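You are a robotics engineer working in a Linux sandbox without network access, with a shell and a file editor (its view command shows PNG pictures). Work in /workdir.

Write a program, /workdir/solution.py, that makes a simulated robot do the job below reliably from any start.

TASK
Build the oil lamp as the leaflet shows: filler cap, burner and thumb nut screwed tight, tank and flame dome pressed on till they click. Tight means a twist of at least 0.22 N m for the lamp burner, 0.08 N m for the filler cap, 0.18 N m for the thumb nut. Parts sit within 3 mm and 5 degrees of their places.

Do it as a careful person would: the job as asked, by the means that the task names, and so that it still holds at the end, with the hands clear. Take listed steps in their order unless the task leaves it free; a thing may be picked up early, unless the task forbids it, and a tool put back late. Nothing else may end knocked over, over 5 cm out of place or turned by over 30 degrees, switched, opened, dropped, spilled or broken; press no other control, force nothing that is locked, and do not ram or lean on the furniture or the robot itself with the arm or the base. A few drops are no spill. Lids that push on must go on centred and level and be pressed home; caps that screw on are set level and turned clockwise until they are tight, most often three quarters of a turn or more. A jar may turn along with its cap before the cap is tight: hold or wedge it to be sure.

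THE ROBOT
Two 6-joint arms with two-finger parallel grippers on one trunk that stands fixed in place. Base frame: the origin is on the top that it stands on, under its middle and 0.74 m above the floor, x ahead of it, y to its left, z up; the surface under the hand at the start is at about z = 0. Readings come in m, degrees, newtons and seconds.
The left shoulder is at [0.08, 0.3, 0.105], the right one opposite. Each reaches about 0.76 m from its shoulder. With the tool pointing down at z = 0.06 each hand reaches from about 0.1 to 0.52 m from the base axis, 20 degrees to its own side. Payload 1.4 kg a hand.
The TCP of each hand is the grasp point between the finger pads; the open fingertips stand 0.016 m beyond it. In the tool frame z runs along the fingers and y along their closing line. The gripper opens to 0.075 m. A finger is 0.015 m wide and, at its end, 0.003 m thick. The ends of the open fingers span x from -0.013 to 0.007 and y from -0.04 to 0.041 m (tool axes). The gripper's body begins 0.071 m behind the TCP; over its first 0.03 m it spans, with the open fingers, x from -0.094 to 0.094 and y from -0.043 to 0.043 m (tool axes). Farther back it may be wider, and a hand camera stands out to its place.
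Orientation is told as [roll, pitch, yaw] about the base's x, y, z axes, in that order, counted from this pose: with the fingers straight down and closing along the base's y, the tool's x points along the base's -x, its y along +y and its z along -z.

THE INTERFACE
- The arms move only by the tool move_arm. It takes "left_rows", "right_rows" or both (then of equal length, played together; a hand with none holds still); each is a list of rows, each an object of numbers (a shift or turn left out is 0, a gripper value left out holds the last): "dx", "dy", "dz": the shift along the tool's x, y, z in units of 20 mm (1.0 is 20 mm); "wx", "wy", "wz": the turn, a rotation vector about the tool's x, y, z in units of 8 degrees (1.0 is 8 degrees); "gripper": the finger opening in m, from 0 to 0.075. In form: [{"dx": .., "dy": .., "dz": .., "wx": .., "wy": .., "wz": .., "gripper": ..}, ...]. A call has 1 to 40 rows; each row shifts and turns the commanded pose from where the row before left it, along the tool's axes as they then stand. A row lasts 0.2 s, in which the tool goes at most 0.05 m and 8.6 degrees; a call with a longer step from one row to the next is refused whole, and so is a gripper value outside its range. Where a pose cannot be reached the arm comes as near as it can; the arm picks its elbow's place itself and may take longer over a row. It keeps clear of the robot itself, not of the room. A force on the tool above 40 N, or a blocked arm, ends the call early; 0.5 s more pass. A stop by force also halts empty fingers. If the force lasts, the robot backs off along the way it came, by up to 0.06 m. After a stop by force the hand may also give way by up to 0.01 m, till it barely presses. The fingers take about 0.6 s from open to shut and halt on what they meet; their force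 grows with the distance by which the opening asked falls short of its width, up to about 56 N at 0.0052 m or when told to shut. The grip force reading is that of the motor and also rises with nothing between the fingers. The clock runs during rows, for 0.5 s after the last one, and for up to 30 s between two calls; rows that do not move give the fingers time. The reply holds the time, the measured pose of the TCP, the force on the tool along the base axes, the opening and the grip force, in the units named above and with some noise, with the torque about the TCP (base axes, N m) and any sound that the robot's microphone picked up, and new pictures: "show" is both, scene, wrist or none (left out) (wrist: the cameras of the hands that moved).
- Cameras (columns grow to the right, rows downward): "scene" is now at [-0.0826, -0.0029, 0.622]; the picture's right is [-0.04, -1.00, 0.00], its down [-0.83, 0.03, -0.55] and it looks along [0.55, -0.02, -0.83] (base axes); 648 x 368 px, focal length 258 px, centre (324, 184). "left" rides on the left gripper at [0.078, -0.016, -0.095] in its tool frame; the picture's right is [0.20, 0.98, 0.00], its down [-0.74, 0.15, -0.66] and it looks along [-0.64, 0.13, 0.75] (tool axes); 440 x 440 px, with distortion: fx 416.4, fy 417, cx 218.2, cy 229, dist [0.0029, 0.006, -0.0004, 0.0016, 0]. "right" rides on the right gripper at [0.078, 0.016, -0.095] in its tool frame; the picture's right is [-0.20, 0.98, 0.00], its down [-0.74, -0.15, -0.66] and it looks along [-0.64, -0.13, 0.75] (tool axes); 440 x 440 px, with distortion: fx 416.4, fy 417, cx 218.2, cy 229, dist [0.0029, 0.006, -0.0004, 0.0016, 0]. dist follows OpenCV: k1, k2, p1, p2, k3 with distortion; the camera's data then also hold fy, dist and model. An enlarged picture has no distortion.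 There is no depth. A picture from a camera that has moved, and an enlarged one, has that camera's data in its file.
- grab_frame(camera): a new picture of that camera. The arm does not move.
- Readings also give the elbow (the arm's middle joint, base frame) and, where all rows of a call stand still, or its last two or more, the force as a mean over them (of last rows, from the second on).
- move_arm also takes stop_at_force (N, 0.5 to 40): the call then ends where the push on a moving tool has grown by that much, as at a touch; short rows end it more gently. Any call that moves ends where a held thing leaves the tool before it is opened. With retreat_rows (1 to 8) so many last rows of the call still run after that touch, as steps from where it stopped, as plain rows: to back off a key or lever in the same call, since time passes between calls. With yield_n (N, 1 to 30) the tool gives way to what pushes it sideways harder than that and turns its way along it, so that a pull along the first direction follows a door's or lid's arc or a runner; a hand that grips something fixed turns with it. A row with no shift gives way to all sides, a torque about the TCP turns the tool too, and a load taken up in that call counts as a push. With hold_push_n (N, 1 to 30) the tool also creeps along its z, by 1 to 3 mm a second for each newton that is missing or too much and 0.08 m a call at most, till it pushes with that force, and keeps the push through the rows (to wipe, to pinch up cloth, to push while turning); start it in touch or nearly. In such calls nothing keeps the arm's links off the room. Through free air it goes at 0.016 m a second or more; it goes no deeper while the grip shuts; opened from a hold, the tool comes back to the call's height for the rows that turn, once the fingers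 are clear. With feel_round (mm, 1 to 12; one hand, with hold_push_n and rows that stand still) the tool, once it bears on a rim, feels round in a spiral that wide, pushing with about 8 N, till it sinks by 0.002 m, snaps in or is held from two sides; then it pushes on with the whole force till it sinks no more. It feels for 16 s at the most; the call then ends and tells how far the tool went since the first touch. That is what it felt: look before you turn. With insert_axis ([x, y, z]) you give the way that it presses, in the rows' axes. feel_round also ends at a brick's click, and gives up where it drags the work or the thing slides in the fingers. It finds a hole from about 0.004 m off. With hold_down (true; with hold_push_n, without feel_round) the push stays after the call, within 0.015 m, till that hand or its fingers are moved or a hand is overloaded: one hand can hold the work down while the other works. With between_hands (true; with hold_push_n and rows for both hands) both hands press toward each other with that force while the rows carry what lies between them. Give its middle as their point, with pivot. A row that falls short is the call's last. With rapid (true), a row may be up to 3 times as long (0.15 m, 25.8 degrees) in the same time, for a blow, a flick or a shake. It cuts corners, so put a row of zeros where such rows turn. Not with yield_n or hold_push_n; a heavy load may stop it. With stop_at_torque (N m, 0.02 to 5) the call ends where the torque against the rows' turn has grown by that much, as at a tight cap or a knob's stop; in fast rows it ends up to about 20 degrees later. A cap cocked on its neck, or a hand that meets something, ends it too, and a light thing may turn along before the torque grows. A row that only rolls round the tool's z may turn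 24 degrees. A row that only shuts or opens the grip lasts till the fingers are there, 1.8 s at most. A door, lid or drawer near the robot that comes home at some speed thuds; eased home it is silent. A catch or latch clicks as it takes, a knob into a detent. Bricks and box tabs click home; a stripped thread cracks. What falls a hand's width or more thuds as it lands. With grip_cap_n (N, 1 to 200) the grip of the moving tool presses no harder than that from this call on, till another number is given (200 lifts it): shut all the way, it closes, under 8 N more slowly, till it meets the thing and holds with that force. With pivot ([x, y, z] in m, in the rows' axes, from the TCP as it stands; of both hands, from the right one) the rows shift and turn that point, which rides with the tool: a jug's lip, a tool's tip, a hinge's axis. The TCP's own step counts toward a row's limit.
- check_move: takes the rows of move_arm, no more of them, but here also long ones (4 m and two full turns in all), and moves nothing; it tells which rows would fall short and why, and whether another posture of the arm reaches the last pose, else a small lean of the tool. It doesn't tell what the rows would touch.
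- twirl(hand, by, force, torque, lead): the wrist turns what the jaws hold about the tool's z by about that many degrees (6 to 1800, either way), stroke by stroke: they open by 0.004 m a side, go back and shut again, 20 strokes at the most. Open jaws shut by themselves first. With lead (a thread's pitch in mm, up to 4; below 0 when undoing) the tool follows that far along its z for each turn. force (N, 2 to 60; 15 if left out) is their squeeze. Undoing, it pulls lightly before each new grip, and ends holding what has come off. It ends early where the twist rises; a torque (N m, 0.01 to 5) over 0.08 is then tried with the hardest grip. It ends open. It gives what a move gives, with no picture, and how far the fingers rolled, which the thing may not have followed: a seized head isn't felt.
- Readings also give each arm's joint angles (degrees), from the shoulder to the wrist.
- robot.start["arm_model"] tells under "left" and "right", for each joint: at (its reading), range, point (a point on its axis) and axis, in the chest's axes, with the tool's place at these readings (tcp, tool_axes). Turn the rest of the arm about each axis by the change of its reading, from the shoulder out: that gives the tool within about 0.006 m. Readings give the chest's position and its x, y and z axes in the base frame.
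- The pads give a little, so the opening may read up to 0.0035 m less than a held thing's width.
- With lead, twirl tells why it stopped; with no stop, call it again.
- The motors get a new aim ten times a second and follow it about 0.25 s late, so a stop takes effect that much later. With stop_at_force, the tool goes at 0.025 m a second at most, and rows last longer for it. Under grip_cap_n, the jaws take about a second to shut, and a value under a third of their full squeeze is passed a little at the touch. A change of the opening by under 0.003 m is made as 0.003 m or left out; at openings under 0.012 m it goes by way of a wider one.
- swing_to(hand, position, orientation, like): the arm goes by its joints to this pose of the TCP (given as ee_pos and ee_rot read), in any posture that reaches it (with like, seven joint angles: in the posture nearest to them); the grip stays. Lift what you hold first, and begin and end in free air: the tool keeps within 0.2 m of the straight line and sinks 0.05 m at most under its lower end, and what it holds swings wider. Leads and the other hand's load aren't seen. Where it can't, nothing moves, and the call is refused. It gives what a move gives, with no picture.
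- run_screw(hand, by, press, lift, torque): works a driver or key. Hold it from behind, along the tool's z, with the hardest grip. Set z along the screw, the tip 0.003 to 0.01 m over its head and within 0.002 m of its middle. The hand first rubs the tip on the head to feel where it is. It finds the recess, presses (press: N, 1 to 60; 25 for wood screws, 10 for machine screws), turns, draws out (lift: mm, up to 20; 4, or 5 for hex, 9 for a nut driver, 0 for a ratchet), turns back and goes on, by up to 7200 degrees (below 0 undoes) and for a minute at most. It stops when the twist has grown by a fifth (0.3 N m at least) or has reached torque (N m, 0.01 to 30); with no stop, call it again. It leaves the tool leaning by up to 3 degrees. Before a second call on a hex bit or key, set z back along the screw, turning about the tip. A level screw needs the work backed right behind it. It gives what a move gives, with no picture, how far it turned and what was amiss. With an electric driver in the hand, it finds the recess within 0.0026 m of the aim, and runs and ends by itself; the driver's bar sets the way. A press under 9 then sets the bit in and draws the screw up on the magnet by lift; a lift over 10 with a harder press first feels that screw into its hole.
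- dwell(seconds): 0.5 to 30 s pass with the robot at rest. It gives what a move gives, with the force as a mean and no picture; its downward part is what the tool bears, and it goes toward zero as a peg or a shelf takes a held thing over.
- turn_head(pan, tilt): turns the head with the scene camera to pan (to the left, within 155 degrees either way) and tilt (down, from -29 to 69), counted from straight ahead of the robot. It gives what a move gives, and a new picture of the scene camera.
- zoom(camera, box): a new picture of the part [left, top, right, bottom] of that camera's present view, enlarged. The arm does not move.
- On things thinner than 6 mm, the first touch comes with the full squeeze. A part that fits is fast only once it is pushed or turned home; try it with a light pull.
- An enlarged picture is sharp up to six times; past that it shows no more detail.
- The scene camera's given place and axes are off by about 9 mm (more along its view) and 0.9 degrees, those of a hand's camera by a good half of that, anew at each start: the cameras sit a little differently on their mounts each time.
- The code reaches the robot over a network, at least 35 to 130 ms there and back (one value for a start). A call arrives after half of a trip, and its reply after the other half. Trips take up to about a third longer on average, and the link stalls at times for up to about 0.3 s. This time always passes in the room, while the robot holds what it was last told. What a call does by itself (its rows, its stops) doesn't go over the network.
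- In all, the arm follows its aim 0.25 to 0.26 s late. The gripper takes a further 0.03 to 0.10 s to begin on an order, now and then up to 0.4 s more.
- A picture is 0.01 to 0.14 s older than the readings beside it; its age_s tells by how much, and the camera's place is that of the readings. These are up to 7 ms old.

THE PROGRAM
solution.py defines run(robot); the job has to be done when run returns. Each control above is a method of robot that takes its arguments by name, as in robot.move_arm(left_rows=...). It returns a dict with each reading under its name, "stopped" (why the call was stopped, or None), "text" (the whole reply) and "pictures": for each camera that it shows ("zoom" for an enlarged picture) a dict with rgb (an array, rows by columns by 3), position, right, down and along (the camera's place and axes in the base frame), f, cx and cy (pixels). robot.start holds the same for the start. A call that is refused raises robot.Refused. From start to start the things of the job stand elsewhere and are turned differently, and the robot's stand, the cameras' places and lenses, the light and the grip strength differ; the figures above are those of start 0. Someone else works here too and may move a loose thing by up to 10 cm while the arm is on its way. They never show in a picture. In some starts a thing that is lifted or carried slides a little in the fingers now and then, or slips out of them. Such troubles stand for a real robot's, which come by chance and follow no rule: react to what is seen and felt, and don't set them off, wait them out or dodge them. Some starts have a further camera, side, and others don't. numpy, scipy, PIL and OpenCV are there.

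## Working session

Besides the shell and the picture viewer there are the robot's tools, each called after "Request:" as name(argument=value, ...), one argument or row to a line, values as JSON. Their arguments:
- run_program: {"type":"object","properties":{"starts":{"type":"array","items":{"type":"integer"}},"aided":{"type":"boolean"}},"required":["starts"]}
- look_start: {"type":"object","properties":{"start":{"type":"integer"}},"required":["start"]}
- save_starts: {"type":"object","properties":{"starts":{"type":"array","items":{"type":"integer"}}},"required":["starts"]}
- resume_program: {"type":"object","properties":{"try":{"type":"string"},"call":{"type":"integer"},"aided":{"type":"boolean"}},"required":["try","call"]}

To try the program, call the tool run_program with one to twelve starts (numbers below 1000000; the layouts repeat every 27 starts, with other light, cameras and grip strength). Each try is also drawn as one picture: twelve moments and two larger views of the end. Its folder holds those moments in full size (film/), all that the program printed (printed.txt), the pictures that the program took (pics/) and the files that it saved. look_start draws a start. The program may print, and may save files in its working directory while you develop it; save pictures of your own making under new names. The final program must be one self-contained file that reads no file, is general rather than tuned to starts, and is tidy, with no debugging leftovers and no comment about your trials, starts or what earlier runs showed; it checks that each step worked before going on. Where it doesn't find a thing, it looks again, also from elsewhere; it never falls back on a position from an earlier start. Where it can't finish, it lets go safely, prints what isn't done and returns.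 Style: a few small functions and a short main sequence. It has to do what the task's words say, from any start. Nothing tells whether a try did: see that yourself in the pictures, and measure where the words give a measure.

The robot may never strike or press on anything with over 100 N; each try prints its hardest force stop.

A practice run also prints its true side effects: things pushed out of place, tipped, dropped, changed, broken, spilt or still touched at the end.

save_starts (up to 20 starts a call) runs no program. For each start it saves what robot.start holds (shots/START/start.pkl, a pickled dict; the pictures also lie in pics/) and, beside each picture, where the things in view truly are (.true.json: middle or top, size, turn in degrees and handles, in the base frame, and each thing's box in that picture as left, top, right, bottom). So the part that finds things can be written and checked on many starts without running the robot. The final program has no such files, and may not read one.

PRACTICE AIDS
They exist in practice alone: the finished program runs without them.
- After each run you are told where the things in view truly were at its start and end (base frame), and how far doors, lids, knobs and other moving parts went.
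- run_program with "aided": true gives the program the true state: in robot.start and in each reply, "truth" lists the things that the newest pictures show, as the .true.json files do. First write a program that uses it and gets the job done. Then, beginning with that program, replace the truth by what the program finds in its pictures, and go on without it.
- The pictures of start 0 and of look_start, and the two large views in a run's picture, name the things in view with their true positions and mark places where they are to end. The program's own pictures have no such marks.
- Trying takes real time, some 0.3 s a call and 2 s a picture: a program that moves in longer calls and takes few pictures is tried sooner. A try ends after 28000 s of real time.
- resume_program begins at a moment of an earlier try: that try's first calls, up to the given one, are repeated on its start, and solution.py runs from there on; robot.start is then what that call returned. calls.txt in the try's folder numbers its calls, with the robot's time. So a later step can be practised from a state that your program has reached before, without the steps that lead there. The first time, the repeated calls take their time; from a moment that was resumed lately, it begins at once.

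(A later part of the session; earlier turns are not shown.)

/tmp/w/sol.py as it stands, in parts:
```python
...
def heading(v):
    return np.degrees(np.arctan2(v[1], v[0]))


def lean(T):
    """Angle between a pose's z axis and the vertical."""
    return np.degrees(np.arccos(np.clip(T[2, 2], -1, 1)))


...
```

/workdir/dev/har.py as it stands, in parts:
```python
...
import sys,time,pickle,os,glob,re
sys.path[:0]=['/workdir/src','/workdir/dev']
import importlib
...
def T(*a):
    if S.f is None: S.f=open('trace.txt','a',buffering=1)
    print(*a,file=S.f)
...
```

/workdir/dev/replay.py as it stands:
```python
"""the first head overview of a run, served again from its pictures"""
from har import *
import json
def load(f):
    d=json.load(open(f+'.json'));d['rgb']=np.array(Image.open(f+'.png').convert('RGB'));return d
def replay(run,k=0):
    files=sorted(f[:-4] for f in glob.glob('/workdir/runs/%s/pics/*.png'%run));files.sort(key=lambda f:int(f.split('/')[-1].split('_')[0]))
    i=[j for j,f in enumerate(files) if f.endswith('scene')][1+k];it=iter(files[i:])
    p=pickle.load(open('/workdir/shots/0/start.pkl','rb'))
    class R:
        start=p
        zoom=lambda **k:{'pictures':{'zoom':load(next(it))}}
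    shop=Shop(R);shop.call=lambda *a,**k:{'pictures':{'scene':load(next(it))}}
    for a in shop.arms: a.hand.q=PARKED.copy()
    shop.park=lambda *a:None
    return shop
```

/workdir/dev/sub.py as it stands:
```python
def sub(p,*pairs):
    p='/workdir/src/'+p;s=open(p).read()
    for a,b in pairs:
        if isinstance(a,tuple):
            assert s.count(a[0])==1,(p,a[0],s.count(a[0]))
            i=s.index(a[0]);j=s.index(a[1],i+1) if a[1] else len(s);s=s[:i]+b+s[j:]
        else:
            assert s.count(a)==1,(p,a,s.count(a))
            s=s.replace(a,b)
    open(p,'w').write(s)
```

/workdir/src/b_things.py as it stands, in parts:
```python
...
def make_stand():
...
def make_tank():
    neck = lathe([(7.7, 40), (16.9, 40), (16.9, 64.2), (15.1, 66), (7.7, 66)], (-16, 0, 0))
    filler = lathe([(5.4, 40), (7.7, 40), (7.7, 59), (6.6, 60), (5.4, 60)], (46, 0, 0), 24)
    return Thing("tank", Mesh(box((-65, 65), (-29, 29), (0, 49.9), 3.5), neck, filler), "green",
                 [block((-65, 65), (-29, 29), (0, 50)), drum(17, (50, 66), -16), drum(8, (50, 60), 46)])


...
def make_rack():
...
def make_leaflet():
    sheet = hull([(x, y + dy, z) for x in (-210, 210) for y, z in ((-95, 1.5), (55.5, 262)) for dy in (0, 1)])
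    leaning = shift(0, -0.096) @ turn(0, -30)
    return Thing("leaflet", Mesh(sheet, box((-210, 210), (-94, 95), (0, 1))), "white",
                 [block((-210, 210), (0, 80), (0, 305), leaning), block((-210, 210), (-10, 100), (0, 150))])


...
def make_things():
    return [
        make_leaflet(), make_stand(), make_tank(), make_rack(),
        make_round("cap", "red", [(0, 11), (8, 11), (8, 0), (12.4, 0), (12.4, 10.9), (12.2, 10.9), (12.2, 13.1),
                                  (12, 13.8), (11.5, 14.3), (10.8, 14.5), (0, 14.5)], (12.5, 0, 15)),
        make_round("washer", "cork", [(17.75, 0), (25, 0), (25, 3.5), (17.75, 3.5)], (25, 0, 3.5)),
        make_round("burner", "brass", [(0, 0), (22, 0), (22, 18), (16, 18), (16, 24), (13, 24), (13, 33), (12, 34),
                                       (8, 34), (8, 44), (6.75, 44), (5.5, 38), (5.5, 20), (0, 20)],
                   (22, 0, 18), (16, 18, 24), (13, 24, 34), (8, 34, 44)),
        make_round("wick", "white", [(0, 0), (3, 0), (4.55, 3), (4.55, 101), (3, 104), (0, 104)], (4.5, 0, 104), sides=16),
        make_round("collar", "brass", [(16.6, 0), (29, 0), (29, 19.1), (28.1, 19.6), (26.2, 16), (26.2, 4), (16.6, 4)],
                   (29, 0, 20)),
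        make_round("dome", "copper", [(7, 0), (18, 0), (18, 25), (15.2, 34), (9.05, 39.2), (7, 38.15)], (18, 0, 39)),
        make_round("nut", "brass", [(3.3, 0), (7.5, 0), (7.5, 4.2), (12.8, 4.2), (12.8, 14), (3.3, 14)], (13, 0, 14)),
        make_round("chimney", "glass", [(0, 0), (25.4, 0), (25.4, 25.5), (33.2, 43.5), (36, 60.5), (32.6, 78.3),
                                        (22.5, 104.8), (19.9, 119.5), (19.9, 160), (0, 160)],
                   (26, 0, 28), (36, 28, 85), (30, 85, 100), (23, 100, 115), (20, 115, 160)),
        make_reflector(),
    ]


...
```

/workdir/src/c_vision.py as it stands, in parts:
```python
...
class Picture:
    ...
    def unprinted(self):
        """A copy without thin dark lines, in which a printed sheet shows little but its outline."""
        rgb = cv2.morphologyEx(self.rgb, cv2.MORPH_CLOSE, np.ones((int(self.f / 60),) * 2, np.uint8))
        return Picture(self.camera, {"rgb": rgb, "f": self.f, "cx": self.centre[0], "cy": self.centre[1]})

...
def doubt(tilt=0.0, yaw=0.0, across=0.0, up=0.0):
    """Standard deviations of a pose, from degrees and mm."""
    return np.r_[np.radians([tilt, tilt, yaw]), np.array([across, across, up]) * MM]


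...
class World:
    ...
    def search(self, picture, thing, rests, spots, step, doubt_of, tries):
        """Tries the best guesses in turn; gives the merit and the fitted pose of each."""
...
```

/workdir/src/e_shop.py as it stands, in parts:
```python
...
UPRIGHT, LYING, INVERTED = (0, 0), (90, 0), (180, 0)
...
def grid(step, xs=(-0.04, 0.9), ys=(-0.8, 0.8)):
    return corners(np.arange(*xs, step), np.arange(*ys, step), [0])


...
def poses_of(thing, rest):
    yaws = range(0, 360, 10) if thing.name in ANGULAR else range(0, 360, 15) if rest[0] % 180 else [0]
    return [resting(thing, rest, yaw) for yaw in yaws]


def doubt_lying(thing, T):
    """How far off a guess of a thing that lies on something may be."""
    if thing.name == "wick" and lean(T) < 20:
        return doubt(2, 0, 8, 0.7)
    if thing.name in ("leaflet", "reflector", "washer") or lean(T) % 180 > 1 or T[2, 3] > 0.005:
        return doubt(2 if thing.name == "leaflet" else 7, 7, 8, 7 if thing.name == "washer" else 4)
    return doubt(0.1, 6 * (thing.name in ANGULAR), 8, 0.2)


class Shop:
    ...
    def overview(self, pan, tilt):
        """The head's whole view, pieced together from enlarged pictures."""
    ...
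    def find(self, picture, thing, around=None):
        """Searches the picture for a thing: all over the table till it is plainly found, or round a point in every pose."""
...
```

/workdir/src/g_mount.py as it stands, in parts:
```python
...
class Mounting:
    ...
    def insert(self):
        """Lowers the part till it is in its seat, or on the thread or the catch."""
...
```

View /tmp/w/o.png

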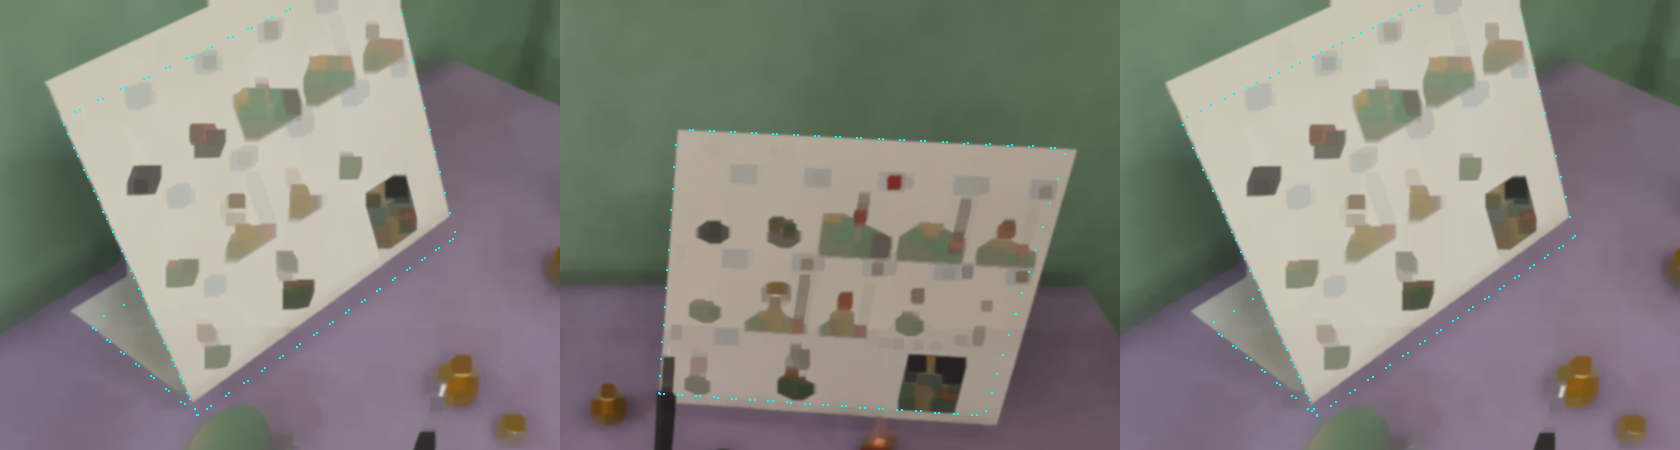

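```bash
cd /workdir/src; python3 - <<'E'
import sys;sys.path.insert(0,'/workdir/dev')
from sub import sub
sub('b_things.py',("make_leaflet(), make_stand(), make_tank(), make_rack(),","make_tank(), make_stand(), make_rack(), make_leaflet(),"))
sub('e_shop.py',("""    if thing.name in ("leaflet", "reflector", "washer") or lean(T) % 180 > 1 or T[2, 3] > 0.005:
        return doubt(2 if thing.name == "leaflet" else 7, 7, 8, 7 if thing.name == "washer" else 4)
""","""    if thing.name in ("reflector", "washer") or lean(T) % 180 > 1 or T[2, 3] > 0.005:
        return doubt(7, 7, 8, 7 if thing.name == "washer" else 4)
"""))
E
cd /tmp/w; cat > t57.py <<'E'
import sys;sys.path.insert(0,'/workdir/dev')
from replay import *
TR={'028_start17':(698,-44,-46),'030_start17':(698,-44,-46),'030_start20':(611,-265,-95),'030_start21':(656,-101,-86),'030_start22':(654,-190,-86),'030_start24':(655,-182,-93)}
for run in sys.argv[1:]:
    shop=replay(run);t=time.time();pic=shop.overview(0,55);w=shop.world;o=[]
    for n in('tank','stand','rack'): o.append(shop.find(pic,shop.things[n]))
    th=shop.things['leaflet']
    for p in (pic,pic.unprinted()):
        R=w.search(p,th,poses_of(th,UPRIGHT),grid(0.007),0.007,doubt_lying,20)
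        print(run,TR.get(run),o,[(round(float(m),2),*(X[:2,3]*1e3).round().astype(int).tolist(),round(heading(X[:,0]))) for m,X in R[:3]],flush=True)
E
(OMP_NUM_THREADS=1 python3 t57.py 030_start17 028_start17 030_start20 030_start21 > a.txt 2>&1 & OMP_NUM_THREADS=1 python3 t57.py  030_start22 030_start24 028_start18 028_start19 > b.txt 2>&1; wait); cat a.txt b.txt | cut -c1-200
```

```text
030_start17 (698, -44, -46) [True, True, True] [(0.53, 696, -13, -43), (0.29, 765, -74, -42), (0.27, 794, 79, 21)]
030_start17 (698, -44, -46) [True, True, True] [(0.78, 687, -34, -45), (0.7, 692, -15, -44), (0.22, 770, 68, 21)]
028_start17 (698, -44, -46) [True, True, True] [(0.53, 695, -13, -43), (0.27, 793, 79, 21), (0.25, 765, -75, -43)]
028_start17 (698, -44, -46) [True, True, True] [(0.78, 686, -34, -45), (0.68, 691, -15, -44), (0.22, 880, 107, 21)]
030_start20 (611, -265, -95) [True, True, True] [(0.8, 603, -248, -95), (0.44, 592, -341, -96), (0.33, 620, -81, -96)]
030_start20 (611, -265, -95) [True, True, True] [(0.85, 602, -251, -95), (0.4, 616, -119, -95), (0.35, 726, -260, 86)]
030_start21 (656, -101, -86) [True, True, True] [(0.85, 654, -103, -87), (0.36, 643, 60, -87), (0.29, 666, -273, -86)]
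030_start21 (656, -101, -86) [True, True, True] [(0.88, 654, -105, -87), (0.47, 649, -4, -86), (0.29, 776, -88, 94)]
030_start22 (654, -190, -86) [True, True, True] [(0.8, 648, -190, -86), (0.54, 646, -124, -85), (0.42, 653, -284, -86)]
030_start22 (654, -190, -86) [True, True, True] [(0.83, 647, -191, -86), (0.57, 647, -124, -85), (0.31, 773, -190, 95)]
030_start24 (655, -182, -93) [True, True, True] [(0.68, 671, -184, -93), (0.43, 670, -273, -92), (0.27, 650, -353, -93)]
030_start24 (655, -182, -93) [True, True, True] [(0.86, 660, -182, -93), (0.81, 655, -185, -93), (0.56, 667, -127, -92)]
028_start18 None [True, True, True] [(0.81, 656, -272, -86), (0.41, 660, -205, -86), (0.4, 663, -363, -86)]
028_start18 None [True, True, True] [(0.84, 656, -273, -86), (0.35, 649, -118, -86), (0.31, 659, -345, -87)]
028_start19 None [True, True, False] [(0.82, 593, -153, -88), (0.3, 601, -242, -90), (0.27, 746, -166, 92)]
028_start19 None [True, True, False] [(0.86, 596, -153, -88), (0.4, 595, -225, -89), (0.19, 719, -171, 2)]
```

```bash
cd /workdir; ls; wc -l src/*.py; ls bak | tail -5; cat /tmp/w/t57.py; cat dev/replay.py
```

```text
bak
dev
pics
runs
shots
solution.py
src
start0
   280 src/a_geometry.py
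   179 src/b_things.py
   430 src/c_vision.py
   278 src/d_arm.py
   336 src/e_shop.py
   457 src/f_job.py
   410 src/g_mount.py
  2370 total
src_024
src_027
src_027p5
src_028
src_029
import sys;sys.path.insert(0,'/workdir/dev')
from replay import *
TR={'028_start17':(698,-44,-46),'030_start17':(698,-44,-46),'030_start20':(611,-265,-95),'030_start21':(656,-101,-86),'030_start22':(654,-190,-86),'030_start24':(655,-182,-93)}
for run in sys.argv[1:]:
    shop=replay(run);t=time.time();pic=shop.overview(0,55);w=shop.world;o=[]
    for n in('tank','stand','rack'): o.append(shop.find(pic,shop.things[n]))
    th=shop.things['leaflet']
    for p in (pic,pic.unprinted()):
        R=w.search(p,th,poses_of(th,UPRIGHT),grid(0.007),0.007,doubt_lying,20)
        print(run,TR.get(run),o,[(round(float(m),2),*(X[:2,3]*1e3).round().astype(int).tolist(),round(heading(X[:,0]))) for m,X in R[:3]],flush=True)
"""the first head overview of a run, served again from its pictures"""
from har import *
import json
def load(f):
    d=json.load(open(f+'.json'));d['rgb']=np.array(Image.open(f+'.png').convert('RGB'));return d
def replay(run,k=0):
    files=sorted(f[:-4] for f in glob.glob('/workdir/runs/%s/pics/*.png'%run));files.sort(key=lambda f:int(f.split('/')[-1].split('_')[0]))
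    i=[j for j,f in enumerate(files) if f.endswith('scene')][1+k];it=iter(files[i:])
    p=pickle.load(open('/workdir/shots/0/start.pkl','rb'))
    class R:
        start=p
        zoom=lambda **k:{'pictures':{'zoom':load(next(it))}}
    shop=Shop(R);shop.call=lambda *a,**k:{'pictures':{'scene':load(next(it))}}
    for a in shop.arms: a.hand.q=PARKED.copy()
    shop.park=lambda *a:None
    return shop
```

```bash
cd /workdir; cat src/e_shop.py
```

```text
from d_arm import *


# ---------------------------------------------------------------- looking

UPRIGHT, LYING, INVERTED = (0, 0), (90, 0), (180, 0)
RESTS = {  # tilt and roll of the ways in which a part may lie, the usual one first
    **dict.fromkeys(("cap", "collar", "dome", "nut"), (UPRIGHT, LYING, INVERTED)),
    **dict.fromkeys(("leaflet", "stand", "rack", "tank", "washer"), (UPRIGHT,)),
    "burner": (UPRIGHT, LYING, (118, 0)), "wick": (LYING,), "chimney": (UPRIGHT, (80, 0), (99, 0)),
    "reflector": ((52, 0), (90, 46.6), (90, -46.6), LYING, (-90, 0)),
}
ANGULAR = ("leaflet", "stand", "tank", "rack", "reflector")
HOLDERS = {"wick": corners([0], [0], [8]), "washer": corners(range(40, 101, 4), range(-20, 21, 4), (9, 18)),
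           "reflector": corners([-80], [25], [69])}
SLIDES = [doubt(0.3, 0.3, 0.2, 0.2), np.r_[np.radians([2, 10, 2]), 0.005, 0.0005, 0.005]]
LEAST_FIT = {"glass": 0.25, "black": 0.3}
LEAST_MERIT = {"glass": 0.2, "mirror": 0.42}


def grid(step, xs=(-0.04, 0.9), ys=(-0.8, 0.8)):
    return corners(np.arange(*xs, step), np.arange(*ys, step), [0])


def resting(thing, rest, yaw):
    """The thing's pose when it lies on the origin in that way."""
    T = turn(2, yaw) @ turn(0, -rest[0]) @ turn(2, rest[1])
    x, y, _ = carry(T, thing.mesh.centre) * (rest != UPRIGHT)
    return shift(-x, -y, -carry(T, thing.mesh.points)[:, 2].min()) @ T


def poses_of(thing, rest):
    yaws = range(0, 360, 10) if thing.name in ANGULAR else range(0, 360, 15) if rest[0] % 180 else [0]
    return [resting(thing, rest, yaw) for yaw in yaws]


def doubt_lying(thing, T):
    """How far off a guess of a thing that lies on something may be."""
    if thing.name == "wick" and lean(T) < 20:
        return doubt(2, 0, 8, 0.7)
    if thing.name in ("reflector", "washer") or lean(T) % 180 > 1 or T[2, 3] > 0.005:
        return doubt(7, 7, 8, 7 if thing.name == "washer" else 4)
    return doubt(0.1, 6 * (thing.name in ANGULAR), 8, 0.2)


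class Shop:
    """The robot with its arms and cameras, and all that it has seen."""

    def __init__(self, robot):
        self.robot, self.world = robot, World()
        self.things = {thing.name: self.world.add(thing) for thing in make_things()}
        for thing in (make_trunk(), make_plates()):
            self.world.put(self.world.add(thing), np.eye(4), doubt())
        self.head, self.top = self.world.add(Thing("scene")), self.world.add(Thing("table top"))
        self.arms = [Arm(self, name) for name in SIDE]
        self.arms[0].other, self.arms[1].other = self.arms[::-1]
        self.wanted, self.troubles, self.clicked, self.grasps, self.allowance = None, 0, False, [], 0.0

    def call(self, control, **arguments):
        reply = getattr(self.robot, control)(**arguments)
        for arm in self.arms:
            arm.read(reply)
        self.clicked |= bool(re.search(r"heard:.*(snap|click)", reply["text"]))
        return reply

    def zoom(self, camera, low, high):
        box = [int(round(v)) for v in (*low, *high)]
        return self.robot.zoom(camera=camera.lens[0], box=box)["pictures"]["zoom"]

    def close_up(self, camera, point, radius):
        """An enlarged picture of what lies within the radius round a point."""
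        _, f, centre, size = camera.lens
        at = carry(inverse(self.world.pose(camera)), point)
        half = size / size.min() * np.clip(f * radius / max(at[2], 0.02), size.min() / 10, size.min() / 2 - 1)
        middle = np.clip(at[:2] / max(at[2], 0.02) * f + centre, half, size - half)
        self.world.age(camera)
        return Picture(camera, self.zoom(camera, middle - half, middle + half))

    def overview(self, pan, tilt):
        """The head's whole view, pieced together from enlarged pictures."""
        data = self.call("turn_head", pan=pan, tilt=tilt)["pictures"]["scene"]
        self.head.lens = _, f, centre, size = lens_of("scene", data)
        self.world.put(self.head, camera_pose(data), doubt(0.9, 0.9, 8, 8))
        f, centre, whole = 2.8 * f, 2.8 * centre, np.zeros((*(2.8 * size[::-1]).astype(int), 3), np.float32)
        for corner in itertools.product((0, 0.32, 0.64), repeat=2):
            (x0, y0), (x1, y1) = np.int32(size * corner), np.int32(size * np.add(corner, 0.36))
            tile = self.zoom(self.head, (x0, y0), (x1, y1))
            gain = np.mean(data["rgb"][y0:y1, x0:x1], axis=(0, 1)) / np.mean(tile["rgb"], axis=(0, 1))
            k = f / tile["f"]
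            M = np.array([[k, 0, centre[0] - k * tile["cx"]], [0, k, centre[1] - k * tile["cy"]]])
            cv2.warpAffine(np.float32(tile["rgb"] * gain), M, whole.shape[1::-1], whole, borderMode=cv2.BORDER_TRANSPARENT)
        return Picture(self.head, {"rgb": whole, "f": f, "cx": centre[0], "cy": centre[1]})

    def fit(self, picture, thing, wanted=False):
        """Fits a thing; one in a hand may have slid and a wanted one may have been nudged, if enough shows to tell."""
        loose = thing.parent if thing.mounted and thing.name == "tank" else thing
        holder = next((arm for arm in self.arms if arm.load is loose), None)
        if holder:
            doubts = SLIDES if thing.colour != "glass" or picture.camera is holder.camera else SLIDES[:1]
        elif wanted and loose.parent is None and thing.name != "rack":
            doubts = [doubt(), 0.6 * doubt_lying(loose, self.world.pose(loose))]
        else:
            doubts = [doubt()]
        if len(doubts) > 1 and self.world.showing(picture, thing)[1] < 0.25:
            doubts = doubts[:1]
        quality = self.world.refit(picture, thing, LEAST_FIT.get(thing.colour, 0.38), loose, doubts)
        if quality and thing.parent is None:
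            self.ground(thing)
        return quality

    def ground(self, thing):
        """A loose thing neither sinks into what it lies on nor hovers over it."""
        points = carry(self.world.pose(thing), thing.mesh.points)
        lowest = points[points[:, 2].argmin()]
        levels = self.floors(lowest * (1, 1, 0) + 0.006 * corners((-1, 1), (-1, 1), [0]), thing)[:, 2]
        if np.ptp(levels) < MM and -0.012 < lowest[2] - levels[0] < 0.005 * (thing.name != "reflector"):
            self.world.ground(thing, lowest, levels[0])

    def lamp(self):
        return [thing for thing in self.world.placed() if thing.in_lamp()]

    def host_of(self, part):
        return self.things[STEPS[part.name].host]

    def seat_of(self, part):
        return self.world.pose(self.host_of(part)) @ shift(*np.multiply(STEPS[part.name].seat, MM))

    def in_view(self):
        """The things whose places are known well enough to be fitted."""
        return [thing for thing in self.things.values() if thing.known() and thing.name != "leaflet"]

    def look(self, camera, point, radius, things=()):
        """Fits these things and all others in a camera's view; tells which of them were seen."""
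        picture, fingers = self.close_up(camera, point, radius), [arm.fingers for arm in self.arms if arm.camera is camera]
        order = [*fingers, *things, *(thing for thing in self.in_view() if thing not in things)]
        return [thing for thing in order if self.fit(picture, thing, thing in things)]

    # ------------------------------------------------------------ finding

    def floors(self, spots, thing):
        """The spots raised onto the stand, the tank or the rack where one of these lies under them."""
        spots = spots.copy()
        for under in (self.things[name] for name in ("stand", "rack", "tank")):
            if under.known() and thing.name not in ANGULAR[:4]:
                T, half, _ = under.blocks[0]
                T = self.world.pose(under) @ T
                inside = np.all(np.abs(carry(inverse(T), spots)[:, :2]) < half[:2], axis=1)
                spots[inside, 2] = T[2, 3] + half[2]
        return spots

    def places(self, thing, spots):
        """Poses and spots where the thing may be, the likelier ones first, each with its weight."""
        rack, areas, unsteady = self.things["rack"], [spots], thing.handled or thing.name == "reflector"
        if self.troubles and thing.name in STEPS and self.host_of(thing) in self.lamp():
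            yield poses_of(thing, UPRIGHT), carry(self.seat_of(thing), corners([0], [0], (0, 0.005))), 1
        if rack.known() and thing.name in HOLDERS:
            holder = carry(self.world.pose(rack), HOLDERS[thing.name] * MM)
            yield poses_of(thing, UPRIGHT), holder, 1
            near = length(spots - holder[0]) < 0.25
            if thing.name == "reflector" and near.sum() < 0.5 * len(spots):
                areas.insert(0, spots[near])
        for area, rest in itertools.product(areas, RESTS[thing.name]):
            yield poses_of(thing, rest), area, 1 if rest == RESTS[thing.name][0] else 0.85 if unsteady else 0.6

    def find(self, picture, thing, around=None):
        """Searches the picture for a thing: all over the table till it is plainly found, or round a point in every pose."""
        step, best, thing.local = 0.007 if thing.name in ANGULAR else 0.004, (0, None), None
        spots, least = self.floors(grid(step), thing), LEAST_MERIT.get(thing.colour, 0.3)
        if around is not None:
            spots = spots[length((spots - around)[:, :2]) < 0.16]
        others = Obstacles(self.world, [other for other in self.in_view() if other.parent is None and other.name != "rack"])
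        searched = picture.unprinted() if thing.name == "leaflet" else picture
        for poses, spots, weight in self.places(thing, spots):
            found = self.world.search(searched, thing, poses, spots, step, doubt_lying, 20 if thing.name in ("leaflet", "reflector") else 8)
            found = [(weight * merit, T) for merit, T in found
                     if np.mean(others.gaps(carry(T, thing.mesh.samples(100)))[1:].min(0, initial=1) < -3 * MM) < 0.08]
            best = max([best, *found], key=lambda result: result[0])
            if best[0] > 1.3 * least and around is None:
                break
        if best[0] > least:
            self.world.put(thing, best[1], doubt_lying(thing, best[1]))
            if thing.name != "leaflet":  # its shape is too loosely known to correct the camera by
                self.world.fit(picture, thing, 0.2)
                self.ground(thing)
            self.world.explain(picture, thing)
        return thing.known()

    def missing(self):
        return [thing for thing in self.things.values() if thing.local is None]

    def measure_top(self, picture):
        """Finds the table's edges, and keeps the arms from going past the far three."""
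        T = self.world.pose(self.things["rack"])
        spots = carry(T, grid(0.01, (-1.2, 1.2), (-1.2, 0.6)))
        at = carry(inverse(self.world.pose(self.head)), spots)
        table = cv2.erode(picture.likeness("table"), np.ones((7, 7), np.uint8))
        on = carry(inverse(T), spots[(picture.read(table, picture.pixels(at)) > 0.5) & (at[:, 2] > 0.2)]) / MM
        (left, front, _), (right, back, _) = np.percentile(on, (0.1, 99.9), axis=0)
        self.top.blocks = [block(xs, ys, (-100, 1500)) for xs, ys in (
            ((left - 500, left - 100), (front + 300, back)), ((right + 10, right + 500), (front, back)),
            ((left, right), (back + 10, back + 500)))]
        self.top.edges = np.array([(left, front), (right, back)]) * MM
        self.world.put(self.top, np.eye(4), doubt(), self.things["rack"])

    def viewpoints(self, room, point, distances, hidden=(), worth=lambda way: 0):
        """Postures from which a hand's camera has a good view of the point, each with its merit and the arm."""
        arm, sight = room.arm, Obstacles(self.world, [thing for thing in self.world.placed() if thing not in hidden])
        eye, ray = arm.camera.local[:3, 3], unit(arm.camera.local[:3, 2] + (0.12, 0, 0.1))
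        outward, views = heading(point - base_of(arm.name)), []
        for rolls in ((0,), (-30, 30), (-60, 60), (-90, 90)):
            for yaw, tilt, roll, distance in itertools.product(range(-135, 136, 15), range(-30, 51, 10), rolls, distances):
                T = turn(2, outward + yaw) @ turn(1, -tilt) @ DOWN @ nudged(np.eye(4), np.r_[np.radians(roll) * ray, 0, 0, 0])
                way = T[:3, :3] @ ray
                T[:3, 3] = point - distance * way - T[:3, :3] @ eye
                ease = room.ease(T, scale=2)
                if ease > 5:
                    line = point - np.arange(0.04, distance, 0.015)[:, None] * way
                    clear = min(sight.gaps(line)[1:].min(), (cdist(line, room.others[:, :3]) - room.others[:, 3]).min())
                    merit = ease + min(clear, 0.025) / 0.002 + worth(way) - abs(roll) / 30
                    views.append((merit + RANDOM.normal(0, 0.3 + min(self.troubles, 2)), arm, joints_for(arm.name, T)))
            if len(views) > 80:
                break
        return views

    def turn_to(self, viewpoints, alone=True):
        """Takes an arm to the best viewpoint to which there is a way, and tells which arm."""
        failed = []
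        for _, arm, q in sorted(viewpoints, key=lambda viewpoint: -viewpoint[0]):
            if len(failed) < 8 and all(length((q - other) * LEVERS) > 0.15 for other in failed):
                self.park(*[arm.other] * alone)
                path = arm.route(q, 0.03, 80 + 40 * len(failed))
                if path:
                    arm.go_along(path)
                    return arm
                failed.append(q)

    def park(self, *arms):
        for arm in arms:
            if length((arm.joints() - PARKED) * LEVERS) > 0.05:
                arm.travel(PARKED)

    def review(self, picture, around=None, doubtful=()):
        """Confirms the loose things that a picture should show and searches it for the others; gives those that are gone."""
        lost = {}
        for thing in self.in_view():
            if thing.known() and thing.parent is None and thing.name != "rack" and self.shows(picture, thing):
                if thing in doubtful or not self.fit(picture, thing, True):
                    lost[thing], thing.local = self.world.pose(thing), None
        self.explain(picture)
        for thing in self.missing():
            self.find(picture, thing, lost[thing][:3, 3] if thing in lost and around is not None else around)
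        return {thing: T for thing, T in lost.items() if not thing.known()}

    def survey(self, pan=0, tilt=55):
        """Clears the head's view of the table and reviews that."""
        self.park(*self.arms)
        picture = self.overview(pan, tilt)
        self.take_bearings(picture)
        self.review(picture)
        if not self.top.known() and self.things["rack"].known():
            self.measure_top(picture)

    def peer(self, arm, point, doubtful=()):
        """Reviews a hand's whole view, and the head's if something is gone; tells whether it gave bearings."""
        picture = self.close_up(arm.camera, point, 1.0)
        agreed = self.take_bearings(picture)
        gone = self.review(picture, point, doubtful)
        for thing, T in gone.items():
            self.world.put(thing, T, doubt_lying(thing, T))
        if gone:
            self.survey()
        return agreed

    def face(self, thing):
        """Takes a hand's camera to look at a thing from the side, and tells which arm's."""
        T = self.world.pose(thing)
        middle, views = carry(T, thing.mesh.centre), []
        hidden = [thing, *(other for other in self.things.values() if other.mounted and thing.in_lamp())]
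        for arm in self.arms:
            def worth(way):
                _, behind, above = -way @ T[:3, :3]
                angle = min(behind + 0.3, 0) + 0.5 * above if thing.name == "reflector" else -abs(way[2] + 0.7)
                return 10 * angle - 15 * length(middle - base_of(arm.name))

            views += self.viewpoints(Room(arm, but=[arm.other]), middle, (0.24, 0.3, 0.36), hidden, worth)
        return self.turn_to(views)

    def inspect(self, thing):
        """Looks at a loose thing and its neighbours; if in doubt it is found afresh."""
        arm, T = self.face(thing), self.world.pose(thing)
        if arm:
            self.peer(arm, carry(T, thing.mesh.centre), [thing] if self.troubles or lean(T) > 15 else [])

    def shows(self, picture, thing):
        """Whether much of the thing would show in the picture, and large enough."""
        near = picture.camera is self.head or length(self.world.seen_from(picture.camera, thing)[:3, 3]) < 0.45
        return near and self.world.showing(picture, thing)[1] > 0.5

    def take_bearings(self, picture):
        """Fits the things in a hand's view, starting from the one that most others agree with."""
        world, things = self.world, self.in_view()
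        saved = world.x, world.P
        results = [(0.55, *saved)]
        for first in things:
            if self.fit(picture, first):
                results.append((sum(self.fit(picture, thing) for thing in things if thing is not first), world.x, world.P))
            world.x, world.P = saved
        agreement, world.x, world.P = max(results, key=lambda result: result[0])
        return agreement > 0.55

    def scan(self, arm, needed=0):
        """Looks over the table with a hand till nothing is missing and so many views have given bearings."""
        for x, y in ((0.32, 0.05), (0.36, 0.28), (0.2, 0.15), (0.45, 0.1), (0.45, 0.52), (0.2, 0.5), (0.3, -0.1), (0.58, 0.3)):
            point = np.array([x, -SIDE[arm.name] * y, 0])
            views = self.viewpoints(Room(arm), point, (0.32, 0.38, 0.44), worth=lambda way: -8 * way[2])
            if (needed > 0 or self.missing()) and self.turn_to(views):
                needed -= self.peer(arm, point)
        self.park(arm)

    def explain(self, picture):
        for thing in self.world.placed():
            if thing.mesh:
                self.world.explain(picture, thing)

    def get_ready(self):
        """Measures each hand's camera against its fingers, clears the view and looks round."""
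        for arm in self.arms:
            for gap in (0.02, OPEN):
                arm.grip(gap)
                self.look(arm.camera, arm.pose()[:3, 3], 1.0)
            arm.rise()
        for pan, tilt in ((0, 55), (-20, 48), (20, 48)):
            if self.missing():
                self.survey(pan, tilt)
        for arm in self.arms:
            self.scan(arm, 3)
```

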